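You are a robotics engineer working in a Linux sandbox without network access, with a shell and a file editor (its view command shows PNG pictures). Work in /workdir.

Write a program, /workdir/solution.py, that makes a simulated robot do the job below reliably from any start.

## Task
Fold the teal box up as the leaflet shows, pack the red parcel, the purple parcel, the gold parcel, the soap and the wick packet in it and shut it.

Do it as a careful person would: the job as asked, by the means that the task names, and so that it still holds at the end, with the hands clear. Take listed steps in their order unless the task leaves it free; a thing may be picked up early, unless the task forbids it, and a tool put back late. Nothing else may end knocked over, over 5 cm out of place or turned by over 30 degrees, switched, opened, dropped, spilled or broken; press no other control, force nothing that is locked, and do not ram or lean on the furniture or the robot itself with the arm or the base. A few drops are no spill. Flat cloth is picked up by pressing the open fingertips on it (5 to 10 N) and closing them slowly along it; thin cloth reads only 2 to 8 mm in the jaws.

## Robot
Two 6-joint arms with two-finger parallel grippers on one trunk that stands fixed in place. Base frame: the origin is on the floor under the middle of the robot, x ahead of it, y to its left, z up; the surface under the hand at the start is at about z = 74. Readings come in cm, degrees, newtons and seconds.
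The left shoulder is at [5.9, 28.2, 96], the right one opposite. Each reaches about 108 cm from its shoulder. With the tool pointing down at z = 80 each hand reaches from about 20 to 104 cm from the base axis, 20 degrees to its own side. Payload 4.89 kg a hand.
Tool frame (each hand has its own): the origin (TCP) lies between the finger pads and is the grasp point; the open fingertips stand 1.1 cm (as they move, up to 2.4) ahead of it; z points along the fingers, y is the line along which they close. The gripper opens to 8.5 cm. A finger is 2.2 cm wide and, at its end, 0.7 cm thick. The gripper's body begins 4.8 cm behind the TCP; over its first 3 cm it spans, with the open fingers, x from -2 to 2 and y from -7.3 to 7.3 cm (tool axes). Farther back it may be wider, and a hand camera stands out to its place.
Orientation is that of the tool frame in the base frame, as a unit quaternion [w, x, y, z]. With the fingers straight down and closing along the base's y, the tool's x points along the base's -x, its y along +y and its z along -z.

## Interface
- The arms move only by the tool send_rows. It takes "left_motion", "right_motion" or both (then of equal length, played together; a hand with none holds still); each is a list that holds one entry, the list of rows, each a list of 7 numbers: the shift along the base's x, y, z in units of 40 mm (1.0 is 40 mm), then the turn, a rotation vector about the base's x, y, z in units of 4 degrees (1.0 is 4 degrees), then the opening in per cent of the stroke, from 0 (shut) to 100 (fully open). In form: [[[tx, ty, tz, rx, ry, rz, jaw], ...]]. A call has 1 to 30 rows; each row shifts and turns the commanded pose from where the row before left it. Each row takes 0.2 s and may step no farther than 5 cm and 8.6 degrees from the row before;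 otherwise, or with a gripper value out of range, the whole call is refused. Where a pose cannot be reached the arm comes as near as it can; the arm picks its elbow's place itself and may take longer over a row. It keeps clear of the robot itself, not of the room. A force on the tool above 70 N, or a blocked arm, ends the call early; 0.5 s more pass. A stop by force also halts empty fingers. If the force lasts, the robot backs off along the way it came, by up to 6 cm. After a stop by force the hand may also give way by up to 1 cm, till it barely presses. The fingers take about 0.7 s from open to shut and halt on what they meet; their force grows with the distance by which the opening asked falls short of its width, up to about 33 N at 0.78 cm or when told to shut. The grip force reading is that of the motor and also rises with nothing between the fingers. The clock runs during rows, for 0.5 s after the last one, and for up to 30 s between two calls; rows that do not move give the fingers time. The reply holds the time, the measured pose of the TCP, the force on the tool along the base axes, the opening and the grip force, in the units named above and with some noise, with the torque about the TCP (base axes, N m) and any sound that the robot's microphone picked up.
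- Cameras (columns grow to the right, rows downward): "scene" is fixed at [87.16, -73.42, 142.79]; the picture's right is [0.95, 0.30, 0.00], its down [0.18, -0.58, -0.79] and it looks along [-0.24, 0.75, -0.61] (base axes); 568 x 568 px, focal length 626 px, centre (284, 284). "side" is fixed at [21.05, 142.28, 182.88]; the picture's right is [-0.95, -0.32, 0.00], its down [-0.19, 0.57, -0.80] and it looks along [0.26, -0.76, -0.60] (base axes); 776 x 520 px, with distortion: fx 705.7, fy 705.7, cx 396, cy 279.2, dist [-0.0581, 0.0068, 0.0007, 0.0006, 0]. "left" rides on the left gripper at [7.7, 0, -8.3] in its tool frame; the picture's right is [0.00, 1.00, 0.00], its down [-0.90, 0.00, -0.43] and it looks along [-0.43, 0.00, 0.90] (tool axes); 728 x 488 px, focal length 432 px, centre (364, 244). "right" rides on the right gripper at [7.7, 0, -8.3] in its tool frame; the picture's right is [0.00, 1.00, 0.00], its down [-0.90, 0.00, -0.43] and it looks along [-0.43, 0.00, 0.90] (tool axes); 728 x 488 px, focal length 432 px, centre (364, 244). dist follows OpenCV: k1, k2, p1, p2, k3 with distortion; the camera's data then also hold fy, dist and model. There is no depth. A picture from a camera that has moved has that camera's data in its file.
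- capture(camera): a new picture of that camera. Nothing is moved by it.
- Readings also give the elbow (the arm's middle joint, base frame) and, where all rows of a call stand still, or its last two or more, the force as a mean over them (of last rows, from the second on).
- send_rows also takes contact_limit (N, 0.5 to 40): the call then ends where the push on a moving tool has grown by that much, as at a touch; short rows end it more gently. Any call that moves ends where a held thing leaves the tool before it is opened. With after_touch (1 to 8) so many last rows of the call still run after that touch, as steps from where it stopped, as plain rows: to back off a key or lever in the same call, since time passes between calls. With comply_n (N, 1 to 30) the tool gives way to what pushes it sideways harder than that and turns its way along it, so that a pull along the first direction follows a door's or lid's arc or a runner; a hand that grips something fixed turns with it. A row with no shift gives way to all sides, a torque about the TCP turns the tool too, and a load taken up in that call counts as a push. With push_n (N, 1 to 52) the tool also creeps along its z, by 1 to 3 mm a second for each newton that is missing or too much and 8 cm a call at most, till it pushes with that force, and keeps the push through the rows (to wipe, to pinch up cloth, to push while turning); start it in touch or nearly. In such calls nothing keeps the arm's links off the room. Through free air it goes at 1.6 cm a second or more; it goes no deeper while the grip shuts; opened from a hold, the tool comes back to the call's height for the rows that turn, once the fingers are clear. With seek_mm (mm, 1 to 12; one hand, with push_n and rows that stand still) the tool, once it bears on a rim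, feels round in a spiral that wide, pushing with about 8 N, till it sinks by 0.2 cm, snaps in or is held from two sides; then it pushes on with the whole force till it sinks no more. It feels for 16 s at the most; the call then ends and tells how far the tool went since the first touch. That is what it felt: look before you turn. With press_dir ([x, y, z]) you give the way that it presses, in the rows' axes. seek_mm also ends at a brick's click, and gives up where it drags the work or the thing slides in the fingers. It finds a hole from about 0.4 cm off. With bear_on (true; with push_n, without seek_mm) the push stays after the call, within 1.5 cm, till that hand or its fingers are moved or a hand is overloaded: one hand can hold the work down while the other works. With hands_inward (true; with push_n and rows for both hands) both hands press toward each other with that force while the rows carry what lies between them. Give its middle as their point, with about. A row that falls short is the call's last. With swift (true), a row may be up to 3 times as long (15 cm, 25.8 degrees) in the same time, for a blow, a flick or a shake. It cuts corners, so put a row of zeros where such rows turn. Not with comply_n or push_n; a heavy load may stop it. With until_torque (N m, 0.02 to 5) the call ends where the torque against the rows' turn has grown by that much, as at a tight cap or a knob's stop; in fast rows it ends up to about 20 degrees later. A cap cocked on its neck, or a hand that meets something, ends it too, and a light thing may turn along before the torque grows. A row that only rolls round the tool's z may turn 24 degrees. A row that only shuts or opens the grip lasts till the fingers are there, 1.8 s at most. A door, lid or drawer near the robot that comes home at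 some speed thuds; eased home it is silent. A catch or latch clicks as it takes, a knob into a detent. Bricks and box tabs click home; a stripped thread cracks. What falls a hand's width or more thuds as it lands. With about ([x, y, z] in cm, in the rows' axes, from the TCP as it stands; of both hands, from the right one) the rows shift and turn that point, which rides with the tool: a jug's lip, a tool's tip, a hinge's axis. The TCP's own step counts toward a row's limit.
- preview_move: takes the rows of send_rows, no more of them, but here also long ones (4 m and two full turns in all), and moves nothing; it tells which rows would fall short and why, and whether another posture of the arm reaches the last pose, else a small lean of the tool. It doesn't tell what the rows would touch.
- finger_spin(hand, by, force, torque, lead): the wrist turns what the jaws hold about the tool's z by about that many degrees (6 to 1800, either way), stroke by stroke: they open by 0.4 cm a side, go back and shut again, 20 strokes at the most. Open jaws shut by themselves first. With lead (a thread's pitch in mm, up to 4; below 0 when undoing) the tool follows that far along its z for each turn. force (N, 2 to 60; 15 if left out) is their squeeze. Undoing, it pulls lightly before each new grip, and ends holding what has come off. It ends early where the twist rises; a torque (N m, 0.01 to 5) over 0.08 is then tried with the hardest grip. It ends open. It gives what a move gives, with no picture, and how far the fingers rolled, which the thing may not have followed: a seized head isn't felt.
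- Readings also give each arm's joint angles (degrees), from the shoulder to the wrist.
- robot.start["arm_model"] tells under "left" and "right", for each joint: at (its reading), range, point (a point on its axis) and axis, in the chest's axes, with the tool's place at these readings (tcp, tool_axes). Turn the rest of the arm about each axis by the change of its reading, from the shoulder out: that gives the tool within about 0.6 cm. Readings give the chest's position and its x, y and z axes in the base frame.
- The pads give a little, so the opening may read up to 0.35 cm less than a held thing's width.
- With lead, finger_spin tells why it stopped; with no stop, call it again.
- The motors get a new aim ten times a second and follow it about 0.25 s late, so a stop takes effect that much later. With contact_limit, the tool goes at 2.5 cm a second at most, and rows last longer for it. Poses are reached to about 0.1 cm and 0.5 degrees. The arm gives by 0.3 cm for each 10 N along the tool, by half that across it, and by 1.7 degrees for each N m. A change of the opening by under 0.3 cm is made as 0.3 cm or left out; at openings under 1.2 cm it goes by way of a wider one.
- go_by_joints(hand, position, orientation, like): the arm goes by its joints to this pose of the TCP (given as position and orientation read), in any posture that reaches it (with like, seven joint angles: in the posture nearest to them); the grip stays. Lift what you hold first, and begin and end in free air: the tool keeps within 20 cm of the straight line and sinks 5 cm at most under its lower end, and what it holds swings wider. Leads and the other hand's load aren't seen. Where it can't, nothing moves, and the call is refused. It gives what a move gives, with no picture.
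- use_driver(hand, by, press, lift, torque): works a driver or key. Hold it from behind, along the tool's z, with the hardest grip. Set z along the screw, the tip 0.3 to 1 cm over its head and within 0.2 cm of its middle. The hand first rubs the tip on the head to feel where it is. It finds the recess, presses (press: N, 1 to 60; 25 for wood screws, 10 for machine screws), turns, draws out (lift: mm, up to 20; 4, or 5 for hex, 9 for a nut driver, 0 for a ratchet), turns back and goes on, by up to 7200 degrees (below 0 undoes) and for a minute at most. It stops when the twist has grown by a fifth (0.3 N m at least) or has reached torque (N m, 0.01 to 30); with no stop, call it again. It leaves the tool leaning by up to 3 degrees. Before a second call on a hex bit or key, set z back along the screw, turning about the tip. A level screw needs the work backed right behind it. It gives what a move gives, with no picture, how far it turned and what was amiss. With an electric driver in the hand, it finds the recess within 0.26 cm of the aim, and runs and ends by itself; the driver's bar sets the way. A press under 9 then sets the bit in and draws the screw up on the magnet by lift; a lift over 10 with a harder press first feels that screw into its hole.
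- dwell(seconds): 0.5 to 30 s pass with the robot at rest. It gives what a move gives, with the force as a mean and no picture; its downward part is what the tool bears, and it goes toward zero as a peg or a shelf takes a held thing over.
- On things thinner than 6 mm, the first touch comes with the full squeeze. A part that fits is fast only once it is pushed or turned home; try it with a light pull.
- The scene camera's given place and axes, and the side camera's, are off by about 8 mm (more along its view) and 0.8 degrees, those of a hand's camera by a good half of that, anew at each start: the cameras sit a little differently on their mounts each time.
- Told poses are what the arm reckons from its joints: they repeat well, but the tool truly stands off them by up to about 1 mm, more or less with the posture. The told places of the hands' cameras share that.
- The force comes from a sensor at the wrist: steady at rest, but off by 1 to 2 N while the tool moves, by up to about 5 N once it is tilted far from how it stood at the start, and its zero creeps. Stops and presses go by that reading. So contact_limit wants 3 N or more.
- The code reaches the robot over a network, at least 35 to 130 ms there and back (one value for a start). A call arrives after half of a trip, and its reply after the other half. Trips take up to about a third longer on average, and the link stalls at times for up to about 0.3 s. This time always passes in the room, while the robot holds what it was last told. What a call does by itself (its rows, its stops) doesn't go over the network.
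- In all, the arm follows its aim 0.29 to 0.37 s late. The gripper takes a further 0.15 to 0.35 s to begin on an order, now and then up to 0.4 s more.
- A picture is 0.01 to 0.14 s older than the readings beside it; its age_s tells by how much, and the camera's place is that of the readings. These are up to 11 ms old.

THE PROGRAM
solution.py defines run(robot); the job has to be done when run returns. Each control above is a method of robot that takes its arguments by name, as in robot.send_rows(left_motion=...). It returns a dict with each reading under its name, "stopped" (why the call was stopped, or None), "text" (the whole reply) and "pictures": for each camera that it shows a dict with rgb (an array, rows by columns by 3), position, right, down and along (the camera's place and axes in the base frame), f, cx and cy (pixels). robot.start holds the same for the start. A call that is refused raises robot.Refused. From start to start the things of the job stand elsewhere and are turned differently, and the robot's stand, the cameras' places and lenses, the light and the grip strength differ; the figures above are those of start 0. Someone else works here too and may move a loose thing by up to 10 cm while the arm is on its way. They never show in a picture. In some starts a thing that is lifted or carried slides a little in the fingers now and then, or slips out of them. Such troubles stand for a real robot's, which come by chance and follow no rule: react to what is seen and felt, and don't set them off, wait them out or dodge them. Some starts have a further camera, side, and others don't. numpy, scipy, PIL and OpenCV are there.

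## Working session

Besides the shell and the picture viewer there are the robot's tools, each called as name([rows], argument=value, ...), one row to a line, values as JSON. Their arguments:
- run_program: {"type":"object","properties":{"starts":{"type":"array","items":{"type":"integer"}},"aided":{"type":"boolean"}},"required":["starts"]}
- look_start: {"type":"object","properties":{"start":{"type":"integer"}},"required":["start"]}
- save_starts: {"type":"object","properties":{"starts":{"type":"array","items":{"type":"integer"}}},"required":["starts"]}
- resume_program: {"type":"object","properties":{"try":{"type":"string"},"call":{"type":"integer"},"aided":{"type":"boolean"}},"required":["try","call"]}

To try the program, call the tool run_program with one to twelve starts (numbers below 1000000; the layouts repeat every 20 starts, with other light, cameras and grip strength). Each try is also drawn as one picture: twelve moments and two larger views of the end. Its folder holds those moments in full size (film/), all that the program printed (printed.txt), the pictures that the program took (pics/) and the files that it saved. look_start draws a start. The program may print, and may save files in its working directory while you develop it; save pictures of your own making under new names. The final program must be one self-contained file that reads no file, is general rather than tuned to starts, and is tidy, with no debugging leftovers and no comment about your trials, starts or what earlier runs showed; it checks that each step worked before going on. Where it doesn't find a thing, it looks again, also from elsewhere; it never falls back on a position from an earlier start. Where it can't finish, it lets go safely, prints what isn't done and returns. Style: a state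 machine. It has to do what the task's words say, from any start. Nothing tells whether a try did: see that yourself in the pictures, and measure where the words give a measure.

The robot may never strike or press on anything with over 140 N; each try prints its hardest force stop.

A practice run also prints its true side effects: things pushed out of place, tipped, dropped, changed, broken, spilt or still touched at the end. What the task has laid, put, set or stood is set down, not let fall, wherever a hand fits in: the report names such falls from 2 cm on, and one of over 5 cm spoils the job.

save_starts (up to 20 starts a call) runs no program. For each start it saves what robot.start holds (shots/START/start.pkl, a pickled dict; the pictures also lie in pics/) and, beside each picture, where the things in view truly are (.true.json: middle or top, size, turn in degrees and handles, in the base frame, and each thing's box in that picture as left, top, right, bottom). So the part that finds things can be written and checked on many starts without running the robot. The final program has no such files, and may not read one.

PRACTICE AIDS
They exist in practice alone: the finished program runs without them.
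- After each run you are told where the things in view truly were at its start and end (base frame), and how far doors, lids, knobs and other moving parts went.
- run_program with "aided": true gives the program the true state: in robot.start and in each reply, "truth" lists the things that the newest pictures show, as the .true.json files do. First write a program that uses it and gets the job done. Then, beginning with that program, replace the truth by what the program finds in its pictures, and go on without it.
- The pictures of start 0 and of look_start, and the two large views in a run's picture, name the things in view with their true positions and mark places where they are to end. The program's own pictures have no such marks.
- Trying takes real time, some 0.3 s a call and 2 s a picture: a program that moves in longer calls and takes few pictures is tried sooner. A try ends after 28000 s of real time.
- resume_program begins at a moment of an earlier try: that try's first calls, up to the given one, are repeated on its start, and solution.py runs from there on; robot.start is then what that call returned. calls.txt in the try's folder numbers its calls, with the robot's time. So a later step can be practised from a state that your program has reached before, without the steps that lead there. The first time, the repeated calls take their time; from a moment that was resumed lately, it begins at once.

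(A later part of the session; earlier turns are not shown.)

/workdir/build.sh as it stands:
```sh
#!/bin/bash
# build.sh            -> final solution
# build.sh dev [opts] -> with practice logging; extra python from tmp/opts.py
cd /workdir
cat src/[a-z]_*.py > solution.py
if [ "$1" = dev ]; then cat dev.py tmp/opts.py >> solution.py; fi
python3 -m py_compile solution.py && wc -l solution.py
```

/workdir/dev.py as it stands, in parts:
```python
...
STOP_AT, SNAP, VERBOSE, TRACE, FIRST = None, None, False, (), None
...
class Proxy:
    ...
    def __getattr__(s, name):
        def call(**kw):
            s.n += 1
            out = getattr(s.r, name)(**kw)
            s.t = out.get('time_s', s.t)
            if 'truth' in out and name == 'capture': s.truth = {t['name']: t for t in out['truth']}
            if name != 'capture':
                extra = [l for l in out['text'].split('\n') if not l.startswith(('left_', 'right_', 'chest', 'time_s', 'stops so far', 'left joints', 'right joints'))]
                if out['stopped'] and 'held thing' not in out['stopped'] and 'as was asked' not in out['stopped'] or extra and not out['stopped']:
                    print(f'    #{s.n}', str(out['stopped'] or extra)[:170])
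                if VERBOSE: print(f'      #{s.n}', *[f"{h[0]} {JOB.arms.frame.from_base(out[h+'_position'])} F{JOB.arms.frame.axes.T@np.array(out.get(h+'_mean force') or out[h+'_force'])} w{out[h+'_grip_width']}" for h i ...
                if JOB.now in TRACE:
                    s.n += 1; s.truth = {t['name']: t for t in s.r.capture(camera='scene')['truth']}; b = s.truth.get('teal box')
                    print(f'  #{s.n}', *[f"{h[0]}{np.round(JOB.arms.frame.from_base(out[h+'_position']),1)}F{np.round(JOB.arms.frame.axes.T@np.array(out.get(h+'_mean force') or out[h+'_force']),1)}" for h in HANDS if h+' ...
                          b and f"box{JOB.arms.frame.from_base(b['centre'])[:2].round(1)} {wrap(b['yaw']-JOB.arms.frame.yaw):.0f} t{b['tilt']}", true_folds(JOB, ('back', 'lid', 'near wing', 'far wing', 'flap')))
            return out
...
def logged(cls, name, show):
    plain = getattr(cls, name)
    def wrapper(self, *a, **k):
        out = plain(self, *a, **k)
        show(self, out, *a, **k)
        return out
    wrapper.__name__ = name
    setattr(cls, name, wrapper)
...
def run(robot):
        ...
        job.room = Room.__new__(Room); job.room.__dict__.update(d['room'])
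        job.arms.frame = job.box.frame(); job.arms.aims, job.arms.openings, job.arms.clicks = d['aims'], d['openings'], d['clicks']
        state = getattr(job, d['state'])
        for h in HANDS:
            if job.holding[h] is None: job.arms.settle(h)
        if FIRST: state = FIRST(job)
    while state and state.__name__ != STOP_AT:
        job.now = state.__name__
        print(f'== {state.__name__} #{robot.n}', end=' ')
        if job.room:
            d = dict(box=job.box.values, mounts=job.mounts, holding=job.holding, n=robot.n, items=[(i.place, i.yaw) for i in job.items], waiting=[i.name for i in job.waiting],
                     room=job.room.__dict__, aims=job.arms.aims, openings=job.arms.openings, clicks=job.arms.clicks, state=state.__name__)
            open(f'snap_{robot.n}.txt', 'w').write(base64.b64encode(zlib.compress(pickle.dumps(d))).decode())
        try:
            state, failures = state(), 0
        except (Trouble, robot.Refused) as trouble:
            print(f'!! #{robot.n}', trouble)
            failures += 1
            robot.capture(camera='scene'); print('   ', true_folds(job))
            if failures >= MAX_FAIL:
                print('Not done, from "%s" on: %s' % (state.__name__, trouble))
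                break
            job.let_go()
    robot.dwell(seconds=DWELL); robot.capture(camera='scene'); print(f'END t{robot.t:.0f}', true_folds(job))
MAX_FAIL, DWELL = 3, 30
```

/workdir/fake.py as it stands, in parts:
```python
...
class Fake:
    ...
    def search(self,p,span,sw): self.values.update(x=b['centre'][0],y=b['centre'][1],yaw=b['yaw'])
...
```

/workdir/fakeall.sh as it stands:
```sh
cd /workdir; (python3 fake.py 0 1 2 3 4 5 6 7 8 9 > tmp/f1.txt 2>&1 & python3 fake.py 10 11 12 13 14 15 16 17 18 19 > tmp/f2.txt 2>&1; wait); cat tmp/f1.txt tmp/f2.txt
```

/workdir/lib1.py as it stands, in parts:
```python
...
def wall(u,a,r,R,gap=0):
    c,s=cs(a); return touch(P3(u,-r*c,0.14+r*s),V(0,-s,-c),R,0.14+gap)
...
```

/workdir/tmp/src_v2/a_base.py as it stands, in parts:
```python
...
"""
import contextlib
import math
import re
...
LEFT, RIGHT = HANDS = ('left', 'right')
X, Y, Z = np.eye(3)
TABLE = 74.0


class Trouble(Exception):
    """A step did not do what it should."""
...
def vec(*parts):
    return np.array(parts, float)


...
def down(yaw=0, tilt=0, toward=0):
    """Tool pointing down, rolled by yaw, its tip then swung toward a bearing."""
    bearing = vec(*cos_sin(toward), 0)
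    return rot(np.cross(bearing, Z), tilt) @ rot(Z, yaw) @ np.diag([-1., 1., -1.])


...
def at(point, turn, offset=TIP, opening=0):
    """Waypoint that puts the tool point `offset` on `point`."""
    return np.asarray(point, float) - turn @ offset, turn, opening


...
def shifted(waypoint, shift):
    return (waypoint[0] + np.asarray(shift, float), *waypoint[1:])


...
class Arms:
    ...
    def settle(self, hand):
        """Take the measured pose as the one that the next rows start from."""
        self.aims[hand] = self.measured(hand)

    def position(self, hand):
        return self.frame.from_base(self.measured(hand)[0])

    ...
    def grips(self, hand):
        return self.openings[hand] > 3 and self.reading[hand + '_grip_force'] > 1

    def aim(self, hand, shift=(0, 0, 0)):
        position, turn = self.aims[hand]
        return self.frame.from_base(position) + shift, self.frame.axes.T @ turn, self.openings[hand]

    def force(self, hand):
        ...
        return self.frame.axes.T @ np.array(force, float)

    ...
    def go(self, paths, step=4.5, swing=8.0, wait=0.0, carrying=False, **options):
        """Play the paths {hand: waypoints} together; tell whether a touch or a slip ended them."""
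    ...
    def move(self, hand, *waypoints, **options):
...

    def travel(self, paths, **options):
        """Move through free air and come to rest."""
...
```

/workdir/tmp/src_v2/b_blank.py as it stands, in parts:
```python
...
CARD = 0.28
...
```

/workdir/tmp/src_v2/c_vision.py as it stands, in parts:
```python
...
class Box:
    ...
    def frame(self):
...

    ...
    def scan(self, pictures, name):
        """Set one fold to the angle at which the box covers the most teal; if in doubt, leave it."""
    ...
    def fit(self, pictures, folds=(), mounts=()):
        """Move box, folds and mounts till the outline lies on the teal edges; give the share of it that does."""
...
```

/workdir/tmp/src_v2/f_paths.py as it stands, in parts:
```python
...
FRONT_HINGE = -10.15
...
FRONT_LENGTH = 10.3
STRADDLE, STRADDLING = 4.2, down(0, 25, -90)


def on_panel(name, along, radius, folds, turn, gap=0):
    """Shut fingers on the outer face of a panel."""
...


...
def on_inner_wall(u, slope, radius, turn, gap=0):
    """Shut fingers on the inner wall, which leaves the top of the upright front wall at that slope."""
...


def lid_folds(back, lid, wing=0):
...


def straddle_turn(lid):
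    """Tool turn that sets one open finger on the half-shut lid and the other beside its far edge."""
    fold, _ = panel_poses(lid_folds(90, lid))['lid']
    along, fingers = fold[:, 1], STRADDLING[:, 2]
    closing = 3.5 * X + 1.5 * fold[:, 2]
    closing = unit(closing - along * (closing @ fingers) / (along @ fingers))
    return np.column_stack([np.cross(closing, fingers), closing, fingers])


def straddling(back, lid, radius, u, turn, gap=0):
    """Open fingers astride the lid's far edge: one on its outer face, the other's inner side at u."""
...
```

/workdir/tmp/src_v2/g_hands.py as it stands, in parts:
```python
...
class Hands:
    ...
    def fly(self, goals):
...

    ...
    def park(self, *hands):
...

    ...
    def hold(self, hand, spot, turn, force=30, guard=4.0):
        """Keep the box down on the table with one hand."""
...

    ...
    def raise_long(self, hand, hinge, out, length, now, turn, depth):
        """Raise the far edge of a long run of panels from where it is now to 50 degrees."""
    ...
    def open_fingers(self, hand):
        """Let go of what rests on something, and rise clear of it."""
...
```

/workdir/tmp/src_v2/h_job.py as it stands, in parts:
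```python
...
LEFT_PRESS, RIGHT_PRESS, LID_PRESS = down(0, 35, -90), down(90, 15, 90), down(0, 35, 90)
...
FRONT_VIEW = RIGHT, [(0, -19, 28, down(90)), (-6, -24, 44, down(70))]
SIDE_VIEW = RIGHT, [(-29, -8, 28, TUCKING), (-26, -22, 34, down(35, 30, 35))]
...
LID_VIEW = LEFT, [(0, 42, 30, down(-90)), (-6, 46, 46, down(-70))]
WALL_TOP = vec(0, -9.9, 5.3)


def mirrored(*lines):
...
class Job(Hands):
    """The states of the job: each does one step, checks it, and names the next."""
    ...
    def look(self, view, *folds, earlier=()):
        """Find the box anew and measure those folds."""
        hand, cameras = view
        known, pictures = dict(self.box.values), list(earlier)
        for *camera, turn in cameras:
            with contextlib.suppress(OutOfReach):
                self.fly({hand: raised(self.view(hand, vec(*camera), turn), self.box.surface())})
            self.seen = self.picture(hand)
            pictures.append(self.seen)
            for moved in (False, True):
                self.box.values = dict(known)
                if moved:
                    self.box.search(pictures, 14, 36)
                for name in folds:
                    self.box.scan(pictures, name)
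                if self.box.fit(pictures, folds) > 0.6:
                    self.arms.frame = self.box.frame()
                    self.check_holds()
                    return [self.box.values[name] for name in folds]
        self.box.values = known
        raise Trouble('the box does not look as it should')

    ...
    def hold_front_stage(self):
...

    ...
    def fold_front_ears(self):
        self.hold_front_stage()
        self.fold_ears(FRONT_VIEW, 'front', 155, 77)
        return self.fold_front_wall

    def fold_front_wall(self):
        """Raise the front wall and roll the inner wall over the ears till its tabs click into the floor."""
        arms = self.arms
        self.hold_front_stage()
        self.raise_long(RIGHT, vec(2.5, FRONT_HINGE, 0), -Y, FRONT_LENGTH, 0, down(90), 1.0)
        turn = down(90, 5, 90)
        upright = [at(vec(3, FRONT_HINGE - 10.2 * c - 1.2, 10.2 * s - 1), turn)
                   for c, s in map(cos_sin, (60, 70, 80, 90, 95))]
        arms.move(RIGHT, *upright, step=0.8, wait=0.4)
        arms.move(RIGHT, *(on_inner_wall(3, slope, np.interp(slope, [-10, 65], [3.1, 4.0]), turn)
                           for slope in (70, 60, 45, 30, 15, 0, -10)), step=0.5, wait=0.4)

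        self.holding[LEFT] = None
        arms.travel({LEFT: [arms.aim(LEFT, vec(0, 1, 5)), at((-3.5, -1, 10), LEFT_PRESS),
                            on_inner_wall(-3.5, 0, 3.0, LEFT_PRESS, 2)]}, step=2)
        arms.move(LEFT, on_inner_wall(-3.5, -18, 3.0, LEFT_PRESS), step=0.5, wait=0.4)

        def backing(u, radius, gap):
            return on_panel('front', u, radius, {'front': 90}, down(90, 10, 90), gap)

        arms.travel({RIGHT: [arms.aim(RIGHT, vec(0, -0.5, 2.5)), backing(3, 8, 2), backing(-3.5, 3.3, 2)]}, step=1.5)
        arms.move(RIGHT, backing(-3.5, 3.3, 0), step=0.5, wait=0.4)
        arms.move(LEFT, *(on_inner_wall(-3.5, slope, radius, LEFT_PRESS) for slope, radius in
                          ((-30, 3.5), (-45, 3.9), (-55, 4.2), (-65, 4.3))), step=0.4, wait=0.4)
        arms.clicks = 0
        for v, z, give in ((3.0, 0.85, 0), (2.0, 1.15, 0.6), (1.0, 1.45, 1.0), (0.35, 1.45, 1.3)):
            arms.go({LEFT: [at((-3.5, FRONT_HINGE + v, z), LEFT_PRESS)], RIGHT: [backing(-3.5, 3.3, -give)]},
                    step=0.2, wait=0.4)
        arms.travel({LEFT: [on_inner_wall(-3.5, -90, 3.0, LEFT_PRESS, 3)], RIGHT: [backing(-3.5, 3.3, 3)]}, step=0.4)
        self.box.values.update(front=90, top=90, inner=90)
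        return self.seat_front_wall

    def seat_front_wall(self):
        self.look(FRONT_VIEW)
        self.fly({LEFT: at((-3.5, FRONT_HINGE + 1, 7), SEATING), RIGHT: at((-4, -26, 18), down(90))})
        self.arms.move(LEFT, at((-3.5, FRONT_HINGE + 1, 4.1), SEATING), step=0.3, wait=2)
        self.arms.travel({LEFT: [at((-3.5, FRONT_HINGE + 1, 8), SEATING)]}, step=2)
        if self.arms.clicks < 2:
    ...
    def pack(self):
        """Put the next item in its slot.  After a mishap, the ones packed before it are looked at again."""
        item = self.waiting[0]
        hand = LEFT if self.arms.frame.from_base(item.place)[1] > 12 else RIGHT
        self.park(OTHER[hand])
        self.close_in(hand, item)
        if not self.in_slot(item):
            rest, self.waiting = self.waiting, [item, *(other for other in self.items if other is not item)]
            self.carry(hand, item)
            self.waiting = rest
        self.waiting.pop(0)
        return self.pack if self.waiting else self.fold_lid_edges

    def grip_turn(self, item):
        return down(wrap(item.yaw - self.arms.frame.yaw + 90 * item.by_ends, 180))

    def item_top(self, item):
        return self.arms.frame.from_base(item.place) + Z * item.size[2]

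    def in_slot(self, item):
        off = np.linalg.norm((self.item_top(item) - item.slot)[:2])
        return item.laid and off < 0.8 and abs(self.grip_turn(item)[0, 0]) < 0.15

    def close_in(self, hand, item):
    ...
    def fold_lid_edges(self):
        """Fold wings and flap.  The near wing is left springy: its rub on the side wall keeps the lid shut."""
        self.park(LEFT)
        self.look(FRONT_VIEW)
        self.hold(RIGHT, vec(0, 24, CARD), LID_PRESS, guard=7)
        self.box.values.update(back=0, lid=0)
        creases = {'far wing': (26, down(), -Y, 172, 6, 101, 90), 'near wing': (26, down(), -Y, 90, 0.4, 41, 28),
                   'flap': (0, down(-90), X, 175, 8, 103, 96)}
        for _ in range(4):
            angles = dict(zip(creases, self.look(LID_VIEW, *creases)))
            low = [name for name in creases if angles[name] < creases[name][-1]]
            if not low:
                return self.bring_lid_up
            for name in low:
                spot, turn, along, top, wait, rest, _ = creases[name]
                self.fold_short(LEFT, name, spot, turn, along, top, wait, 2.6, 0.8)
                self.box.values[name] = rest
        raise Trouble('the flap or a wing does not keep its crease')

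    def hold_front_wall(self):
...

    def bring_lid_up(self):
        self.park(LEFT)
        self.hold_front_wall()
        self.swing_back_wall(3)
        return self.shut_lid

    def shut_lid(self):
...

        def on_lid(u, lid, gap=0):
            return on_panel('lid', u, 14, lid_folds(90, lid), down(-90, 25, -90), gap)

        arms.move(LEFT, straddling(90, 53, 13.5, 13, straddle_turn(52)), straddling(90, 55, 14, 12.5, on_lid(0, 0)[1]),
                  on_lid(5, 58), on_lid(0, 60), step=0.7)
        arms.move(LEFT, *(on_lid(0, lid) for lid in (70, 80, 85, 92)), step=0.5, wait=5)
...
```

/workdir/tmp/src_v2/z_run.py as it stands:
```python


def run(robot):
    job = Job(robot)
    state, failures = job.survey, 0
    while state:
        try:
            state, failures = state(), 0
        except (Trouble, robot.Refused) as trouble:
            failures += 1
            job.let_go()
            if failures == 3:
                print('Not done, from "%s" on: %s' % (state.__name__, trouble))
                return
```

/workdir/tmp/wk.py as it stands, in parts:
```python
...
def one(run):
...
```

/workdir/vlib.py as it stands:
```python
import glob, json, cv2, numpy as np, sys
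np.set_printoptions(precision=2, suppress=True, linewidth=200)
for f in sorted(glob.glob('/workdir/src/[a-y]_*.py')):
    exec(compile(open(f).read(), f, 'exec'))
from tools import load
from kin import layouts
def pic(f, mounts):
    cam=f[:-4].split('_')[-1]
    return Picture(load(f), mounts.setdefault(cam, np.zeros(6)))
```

```bash
cd /workdir && python3 - <<'EOF'
import re
p='src/h_job.py'; s=open(p).read()
def rep(a,b):
    global s
    assert s.count(a)==1,(s.count(a),a)
    s=s.replace(a,b)

rep('''WALL_TOP = vec(0, -9.9, 5.3)
''','''WALL_TOP = vec(0, -9.9, 5.3)
WALLS = 'far side', 'near side', 'front', 'back'
''')
rep('''            for moved in (False, True):
                self.box.values = dict(known)
                if moved:
                    self.box.search(pictures, 14, 36)
                for name in folds:
                    self.box.scan(pictures, name)
                if self.box.fit(pictures, folds) > 0.6:
''','''            for moved, doubted in ((False, folds), (True, folds), (False, WALLS + folds)):
                self.box.values = dict(known)
                if moved:
                    self.box.search(pictures, 14, 36)
                for name in doubted:
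                    self.box.scan(pictures, name)
                if self.box.fit(pictures, folds) > 0.6:
''')
rep('''        return self.fold_front_wall

    def fold_front_wall(self):
        """Raise the front wall and roll the inner wall over the ears till its tabs click into the floor."""
        arms = self.arms
        self.hold_front_stage()
        self.raise_long(RIGHT, vec(2.5, FRONT_HINGE, 0), -Y, FRONT_LENGTH, 0, down(90), 1.0)
''','''        return self.raise_front_wall

    def raise_front_wall(self):
        """Stand the front wall up against the ears, and bend the inner wall in over them."""
        arms = self.arms
        self.hold_front_stage()
        now, = self.look(FRONT_VIEW, 'front')
        if now > 70:
            return self.seat_front_wall
        self.raise_long(RIGHT, vec(2.5, FRONT_HINGE, 0), -Y, FRONT_LENGTH, now, down(90), 1.0)
''')
rep('''step=0.5, wait=0.4)

        self.holding[LEFT] = None
''','''step=0.5, wait=0.4)
        if arms.force(RIGHT)[2] < 5:
            raise Trouble('the front wall has not come up')
        return self.roll_inner_wall

    def roll_inner_wall(self):
        """The left hand takes the inner wall over and pushes it home, while the right one backs the front wall."""
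        arms = self.arms
        self.holding[LEFT] = None
''')
rep('''        arms.move(RIGHT, backing(-3.5, 3.3, 0), step=0.5, wait=0.4)
''','''        arms.move(RIGHT, backing(-3.5, 3.3, 0), step=0.5, wait=0.4)
''')
rep('''        arms.travel({LEFT: [on_inner_wall(-3.5, -90, 3.0, LEFT_PRESS, 3)], RIGHT: [backing(-3.5, 3.3, 3)]}, step=0.4)
        self.box.values.update(front=90, top=90, inner=90)
        return self.seat_front_wall

    def seat_front_wall(self):
        self.look(FRONT_VIEW)
        self.fly(''','''        arms.travel({LEFT: [on_inner_wall(-3.5, -90, 3.0, LEFT_PRESS, 3)], RIGHT: [backing(-3.5, 3.3, 3)]}, step=0.4)
        return self.seat_front_wall

    def seat_front_wall(self):
        """If the wall stands by itself, press on its top till both tabs have clicked into the floor."""
        self.box.values.update(front=90, top=90, inner=90)
        if self.look(FRONT_VIEW, 'front')[0] < 70:
            raise Trouble('the front wall does not stand')
        self.fly(''')
rep('''        self.waiting.pop(0)
        return self.pack if self.waiting else self.fold_lid_edges
''','''        self.waiting.pop(0)
        return self.check_packing

    def check_packing(self):
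        """See that the box still stands round what has been packed."""
        self.park(LEFT)
        self.look(FRONT_VIEW)
        astray = [item for item in self.items if item not in self.waiting and not self.in_slot(item)]
        if astray:
            self.waiting += astray
            raise Trouble('the box has moved during the packing')
        return self.pack if self.waiting else self.fold_lid_edges
''')
rep('''        self.park(LEFT)
        self.look(FRONT_VIEW)
        self.hold(RIGHT, vec(0, 24, CARD), LID_PRESS, guard=7)
''','''        self.park(LEFT)
        self.look(FRONT_VIEW)
        self.hold(RIGHT, vec(0, 24, CARD), LID_PRESS, guard=7)
''')
i=s.index('        return self.shut_lid\n')
s=s[:i]+'''        return self.swing_lid

    def lid_angle(self, *folds):
        """The sum of the folds of back wall and lid, as seen from the front and from the side; and those folds."""
        self.look(FRONT_VIEW, *folds)
        angles = self.look(SIDE_VIEW, *folds, earlier=[self.seen])
        return self.box.values['back'] + self.box.values['lid'], angles

    def swing_lid(self):
        """The left hand takes the lid by its far edge, past the upright."""
        self.hold_front_wall()
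        turn = straddle_turn(28)
        behind = straddling(25, 0, 18, 13.2, turn, 1.5)
        self.fly({LEFT: shifted(behind, vec(0, 4, 4))})
        self.arms.move(LEFT, behind, *(straddling(back, lid, radius, 13.2, turn) for back, lid, radius in (
            (35, 0, 17), (50, 8, 16.5), (70, 12, 16), (85, 15, 14.5), (90, 20, 14), (90, 28, 14))), step=1.2)
        self.arms.move(LEFT, straddling(90, 28, 14, 11.98, turn), step=0.5, wait=5)
        self.box.values.update(back=90, lid=28)
        self.look(FRONT_VIEW)
        if abs(sum(self.look(SIDE_VIEW, 'back', 'lid', earlier=[self.seen])) - 118) > 10:
            raise Trouble('the lid has not come along')
        return self.tuck_wing

    def tuck_wing(self):
        """The right hand bends the springy wing in while the left one lowers the lid till the wing is inside."""
        arms = self.arms
        clear_of_left_elbow = down(0, 35, np.clip(arms.frame.origin[1] - 2 * arms.frame.yaw - 4, 0, 35))

        def on_wing(lid, wing):
            return on_panel('near wing', 29.5, 3.0, lid_folds(90, lid, wing), clear_of_left_elbow)

        arms.move(LEFT, straddling(90, 28, 14, 11.98, straddle_turn(28)), step=0.5)
        arms.travel({RIGHT: [shifted(on_wing(28, 10), vec(-3.5, 0, 1)), on_wing(28, 10)]}, step=3)
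        free = arms.force(RIGHT)
        arms.move(RIGHT, *(on_wing(28, wing) for wing in (25, 40, 55, 70, 85, 95, 108)), step=0.5, wait=0.4)
        if (free - arms.force(RIGHT))[0] < 1.5:
            raise Trouble('the fingers missed the wing')
        for lid in (36, 44, 52):
            arms.go({LEFT: [straddling(90, lid, 13.5, 11.98, straddle_turn(lid))], RIGHT: [on_wing(lid, 108)]},
                    step=0.5, wait=0.4)
        arms.travel({RIGHT: [arms.aim(RIGHT, vec(-3, 0, 0)), at((-18, -20, 20), down())]}, step=2)
        arms.move(LEFT, straddling(90, 53, 13.5, 13, straddle_turn(52)), straddling(90, 55, 14, 12.5, SHUTTING),
                  on_lid(5, 58), on_lid(0, 60), step=0.7)
        return self.press_lid

    def press_lid(self):
        if self.arms.move(LEFT, *(on_lid(0, lid) for lid in (70, 80, 85, 92)), step=0.5, wait=5, contact_limit=40):
            raise Trouble('something is in the way of the lid')
        self.arms.travel({LEFT: [on_lid(0, 90, 3)]}, step=0.5)
        return self.check_lid

    def check_lid(self):
        self.box.values.update({'back': 90, 'lid': 90, 'near wing': 90})
        self.park(LEFT)
        self.look(FRONT_VIEW, 'lid', 'near wing')
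        lid, wing = self.look(SIDE_VIEW, 'lid', 'near wing', earlier=[self.seen])
        if self.box.values['back'] + lid < 177 or wing < 80:
            raise Trouble('the lid does not stay shut')
        self.park(RIGHT)
        return None

    def find_lid(self):
        """Let go of, the lid springs up unless its wing is inside."""
        self.box.values.update({'back': 60, 'lid': 35, 'near wing': 50})
        self.park(LEFT)
        if sum(self.look(FRONT_VIEW, 'lid', 'back', 'lid')[:2]) < 140:
            return self.swing_lid
        self.fly({LEFT: on_lid(0, 50)})
        return self.press_lid

    # After a trouble

    def let_go(self):
        """Set down whatever is held and draw both hands back; one that holds the box down goes last."""
        arms = self.arms
        for hand in sorted(HANDS, key=lambda hand: self.holding[hand] is not None):
            self.holding[hand] = None
            arms.settle(hand)
            with contextlib.suppress(Trouble, self.robot.Refused):
                if arms.grips(hand):
                    arms.move(hand, arms.aim(hand, -Z * arms.position(hand)[2]), contact_limit=4)
                    self.open_fingers(hand)
                back = arms.aim(hand, -3 * arms.aim(hand)[1][:, 2])
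                arms.travel({hand: [back, shifted(back, Z * 6)]}, step=1.5)
            arms.settle(hand)

    def way_back_in(self, state):
        """The state that takes stock after a trouble in the given one."""
        groups = {self.raise_front_wall: (self.roll_inner_wall, self.seat_front_wall),
                  self.check_packing: (self.pack,),
                  self.find_lid: (self.swing_lid, self.tuck_wing, self.press_lid, self.check_lid)}
        return next((entry for entry, group in groups.items() if state in group), state)
'''
# drop the helper that is not used
i=s.index('    def lid_angle(self'); j=s.index('    def swing_lid(self')
s=s[:i]+s[j:]
open(p,'w').write(s)

p='src/f_paths.py'; s=open(p).read()
rep('''STRADDLE, STRADDLING = 4.2, down(0, 25, -90)
''','''STRADDLE, STRADDLING, SHUTTING = 4.2, down(0, 25, -90), down(-90, 25, -90)
''')
rep('''def straddle_turn(lid):''','''def on_lid(u, lid, gap=0):
    return on_panel('lid', u, 14, lid_folds(90, lid), SHUTTING, gap)


def straddle_turn(lid):''')
open(p,'w').write(s)

open('src/z_run.py','w').write('''

def run(robot):
    job = Job(robot)
    state, failures = job.survey, collections.Counter()
    while state:
        try:
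            state = state()
        except (Trouble, robot.Refused) as trouble:
            job.let_go()
            step = state, *job.waiting[:1]
            failures[step] += 1
            if failures[step] == TRIES:
                print('Not done: the steps from "%s" on, since %s.' % (state.__name__.replace('_', ' '), trouble))
                return
            state = job.way_back_in(state)
''')
p='src/a_base.py'; s=open(p).read()
rep('import contextlib\n','import collections\nimport contextlib\n')
rep('TABLE = 74.0\n','TABLE = 74.0\nTRIES = 4\n')
open(p,'w').write(s)

p='dev.py'; s=open(p).read()
rep("    state, failures = job.survey, 0\n","    state, failures = job.survey, collections.Counter()\n")
rep("            state, failures = state(), 0\n","            state = state()\n")
rep("            failures += 1\n","            step = state, *job.waiting[:1]; failures[step] += 1\n")
rep("            if failures >= MAX_FAIL:","            if failures[step] >= MAX_FAIL:")
rep("            job.let_go()\n","            job.let_go(); state = job.way_back_in(state)\n")
rep("        print(f'== {state.__name__} #{robot.n}', end=' ')\n","        print(f'[{state.__name__[:14]} {robot.n}]', end=' ')\n")
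rep("KEEP = ","""for name, hand in (('raise_front_wall', RIGHT), ('press_lid', LEFT)):
    pass
logged(Job, 'raise_front_wall', lambda s, out: print('F', s.arms.force(RIGHT)))
KEEP = """)
s=s.replace("""for name, hand in (('raise_front_wall', RIGHT), ('press_lid', LEFT)):
    pass
""","")
rep("                if VERBOSE:","                if VERBOSE is True or VERBOSE and JOB.now in VERBOSE:")
open(p,'w').write(s)
EOF
grep -n "shut_lid\|fold_front_wall\|def run\|state" fake.py | head -20; grep -n -B3 -A25 "== shut_lid" runs/058*/printed.txt 2>/dev/null | head -5; ls runs | tail -5; ls runs/$(ls runs | tail -1) | head -50
```

```text
55:    state=job.survey; ts=[]
56:    while state: r.tag=state.__name__; state=state(); ts.append(round(r.t))
runs/058_start111/printed.txt-9-  look#238 l 70.6 4.6 -14.5 q0.94 [100.  50. 116.] err[ 0.09 -0.21] -0.5 t0 fwing=100 nwing=41 flap=103
runs/058_start111/printed.txt-10-== bring_lid_up #238   look#248 l 70.6 4.6 -14.4 q0.98 [0.] err[ 0.06 -0.17] -0.6 t0 
runs/058_start111/printed.txt-11-  look#259 l 70.7 4.1 -14.4 q0.89 [36.] err[-0.16 -0.02] -0.6 t0 
runs/058_start111/printed.txt:12:== shut_lid #259   look#268 r 70.5 4.2 -14.7 q0.87 [92. 26.] err[ 0.08 -0.08] -0.3 t0 lid=27 back=91
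runs/058_start111/printed.txt-13-  look#283 r 70.2 3.0 -15.8 q0.98 [90. 90.] err[ 0.15 -0.11] -0.2 t0 nwing=88 lid=91
058_start96
058_start97
058_start98
058_start99
059_start92
calls.txt
film
film.png
pics
printed.txt
snap_61.txt
snap_81.txt
solution.py
```

```bash
cd /workdir && cat fake.py
```

```text
"""offline: perfect perception, IK along all rows"""
import sys,pickle; sys.path.insert(0,'/workdir')
from vlib import *
from kin import ARM,clearance
import os,traceback
LIM=float(os.environ.get('LIM',4))
L=layouts()
class Fake:
    class Refused(Exception): pass
    def __init__(s,n):
        s.start=pickle.load(open(f'/workdir/shots/{n}/start.pkl','rb')); s.t=0; s.tag=''; s.bad={}; s.near={}; s.calls=0
        s.p={};s.R={};s.q={}
        for h in HANDS:
            s.p[h]=np.array(s.start[h+'_position']); w,x,y,z=s.start[h+'_orientation']; s.R[h]=Rotation.from_quat([x,y,z,w]).as_matrix(); s.q[h]=ARM[h].ik(s.p[h],s.R[h])[0]
    def send_rows(s,**k):
        s.calls+=1; out={'stopped':None,'text':'heard: click, click'}
        n=max(len(k[h+'_motion'][0]) for h in HANDS if h+'_motion' in k); s.t+=0.2*n+0.6
        for i in range(n):
            for h in HANDS:
                if h+'_motion' not in k: continue
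                r=np.array(k[h+'_motion'][0][i]); assert np.linalg.norm(r[:3])<=1.25 and np.linalg.norm(r[3:6])<=2.15
                s.p[h]=s.p[h]+4*r[:3]; s.R[h]=Rotation.from_rotvec(4*r[3:6],degrees=True).as_matrix()@s.R[h]
                if np.abs(r[:6]).max()>1e-6:
                    s.q[h],e=ARM[h].ik(s.p[h],s.R[h],s.q[h],it=25)
                    s.elbow=max(getattr(s,'elbow',0),np.degrees(s.q[h][2]))
                    if np.degrees(s.q[h][2])>float(os.environ.get('EL',151)):
                        key=[f.lineno for f in traceback.extract_stack() if f.filename.endswith('h_job.py')][0]
                        s.near[s.tag,key,h]=(max(s.near.get((s.tag,key,h),(0,))[0],round(np.degrees(s.q[h][2]))),h[0])
                    if e>0.1: s.bad[s.tag,h]=max(s.bad.get((s.tag,h),(0,))[0],round(float(e),1)),s.calls
            c,pair=clearance(s.q['left'],s.q['right'])
            if c<LIM and not any(k in pair for k in ('jaw/','/jaw','cam')):
                key=[f.lineno for f in traceback.extract_stack() if f.filename.endswith('h_job.py')][0]
                if c<s.near.get((s.tag,key),(99,))[0]: s.near[s.tag,key]=(round(float(c),1),pair)
        for h in HANDS:
            x,y,z,w=Rotation.from_matrix(s.R[h]).as_quat()
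            out.update({h+'_position':list(s.p[h]),h+'_orientation':[w,x,y,z],h+'_force':[0,0,k.get('push_n',0)],h+'_grip_force':5*(k[h+'_motion'][0][-1][6]>50 if h+'_motion' in k else 0),h+'_grip_width':0})
        return out
def go(n):
    T=L[n]; b=T['teal box']; r=Fake(n); job=Job(r); log=[]
    job.picture=lambda h:None
    def search(self,p,span,sw): self.values.update(x=b['centre'][0],y=b['centre'][1],yaw=b['yaw'])
    Box.search=search; Box.fit=lambda *a:1; Box.scan=lambda *a:None
    def spot(item,*a,**k):
        if item.place is None: item.place=vec(*T[item.name]['centre'][:2],74); item.yaw=T[item.name]['yaw']
        return True
    job.spot_item=spot
    def init(self,p,box,items):
        rows,cols=np.indices(self.SHAPE); x=10+cols*.5; y=-110+rows*.5
        self.inland=np.maximum(0,x-(b['centre'][0]-22))
        self.fixtures=(x>max(c[:,0].max() for c in box.corners())+(2 if n in (2,5,11,12,15) else 4))&(abs(y-b['centre'][1]-12)<24)
    Room.__init__=init
    Box.ear_angle=lambda s,p,n:s.values[n]*1.1
    sd=job.set_down; job.set_down=lambda h,i,p,t:(sd(h,i,p,t),setattr(i,'yaw',job.arms.frame.yaw+90*(not i.by_ends)))[0]
    dr=job.drag; job.drag=lambda *a:(log.append(f"{r.tag}:{(job.arms.frame.axes@a[3])[:2].round(0)}"),dr(*a))
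    state=job.survey; ts=[]
    while state: r.tag=state.__name__; state=state(); ts.append(round(r.t))
    print(n,round(r.t),r.calls,round(r.elbow),*log,'BAD' if r.bad else '',r.bad or '',*(f'{k[0][:9]}:{k[1]} {v[0]} {v[1]};' for k,v in r.near.items()))
    return ts
if __name__=='__main__':
    for n in map(int,sys.argv[1:]) if sys.argv[1:] else range(20): ts=go(n)
    print(ts)
```

```bash
cd /workdir && python3 - <<'EOF'
s=open('fake.py').read()
s=s.replace("h+'_force':[0,0,k.get('push_n',0)]","h+'_force':[-5*(s.tag=='tuck_wing' and s.tuck>2),0,k.get('push_n',10*(s.tag=='raise_front_wall'))]")
s=s.replace("s.calls+=1; out=","s.calls+=1; s.tuck=getattr(s,'tuck',0)+(s.tag=='tuck_wing'); out=")
open('fake.py','w').write(s)
EOF
bash fakeall.sh; echo "MAX_FAIL=3; VERBOSE=('tuck_wing','press_lid')" > tmp/opts.py; ./build.sh dev
```

```text
0 691 245 152 fold_sides:[-4. -1.]   raise_bac:247 152 l; bring_lid:358 152 l;
1 688 239 133  
2 702 245 148 fold_sides:[-11.  -1.]  
3 689 245 145 fold_sides:[-2.  1.]  
4 692 245 142 fold_sides:[-3.  2.]  
5 702 245 139 fold_sides:[-10.   4.]  
6 697 245 147 fold_sides:[-1.  2.]  
7 697 245 152 fold_sides:[-0.  2.]   tuck_wing:393 152 r;
8 677 239 133  
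9 691 239 144  
[10, 93, 140, 163, 188, 198, 263, 298, 319, 344, 347, 371, 379, 401, 409, 433, 441, 465, 473, 563, 615, 641, 663, 675, 691]
10 686 245 135 fold_sides:[-6. -3.]  
11 704 245 121 fold_sides:[-4. -1.]  
12 685 245 134 fold_sides:[-2. -1.]  
13 679 239 133  
14 681 239 144  
15 697 245 141 fold_back_ears:[-3. -4.]  
16 698 245 148 fold_sides:[-1.  2.]  
17 691 239 142  
18 684 239 152   bring_lid:358 152 l;
19 689 245 146 fold_back_ears:[ 2. -0.]   fold_back:228 3.7 w2/w2;
[11, 94, 141, 164, 189, 200, 274, 309, 330, 354, 357, 376, 380, 403, 411, 433, 441, 463, 471, 562, 614, 640, 662, 674, 689]
1503 solution.py
```

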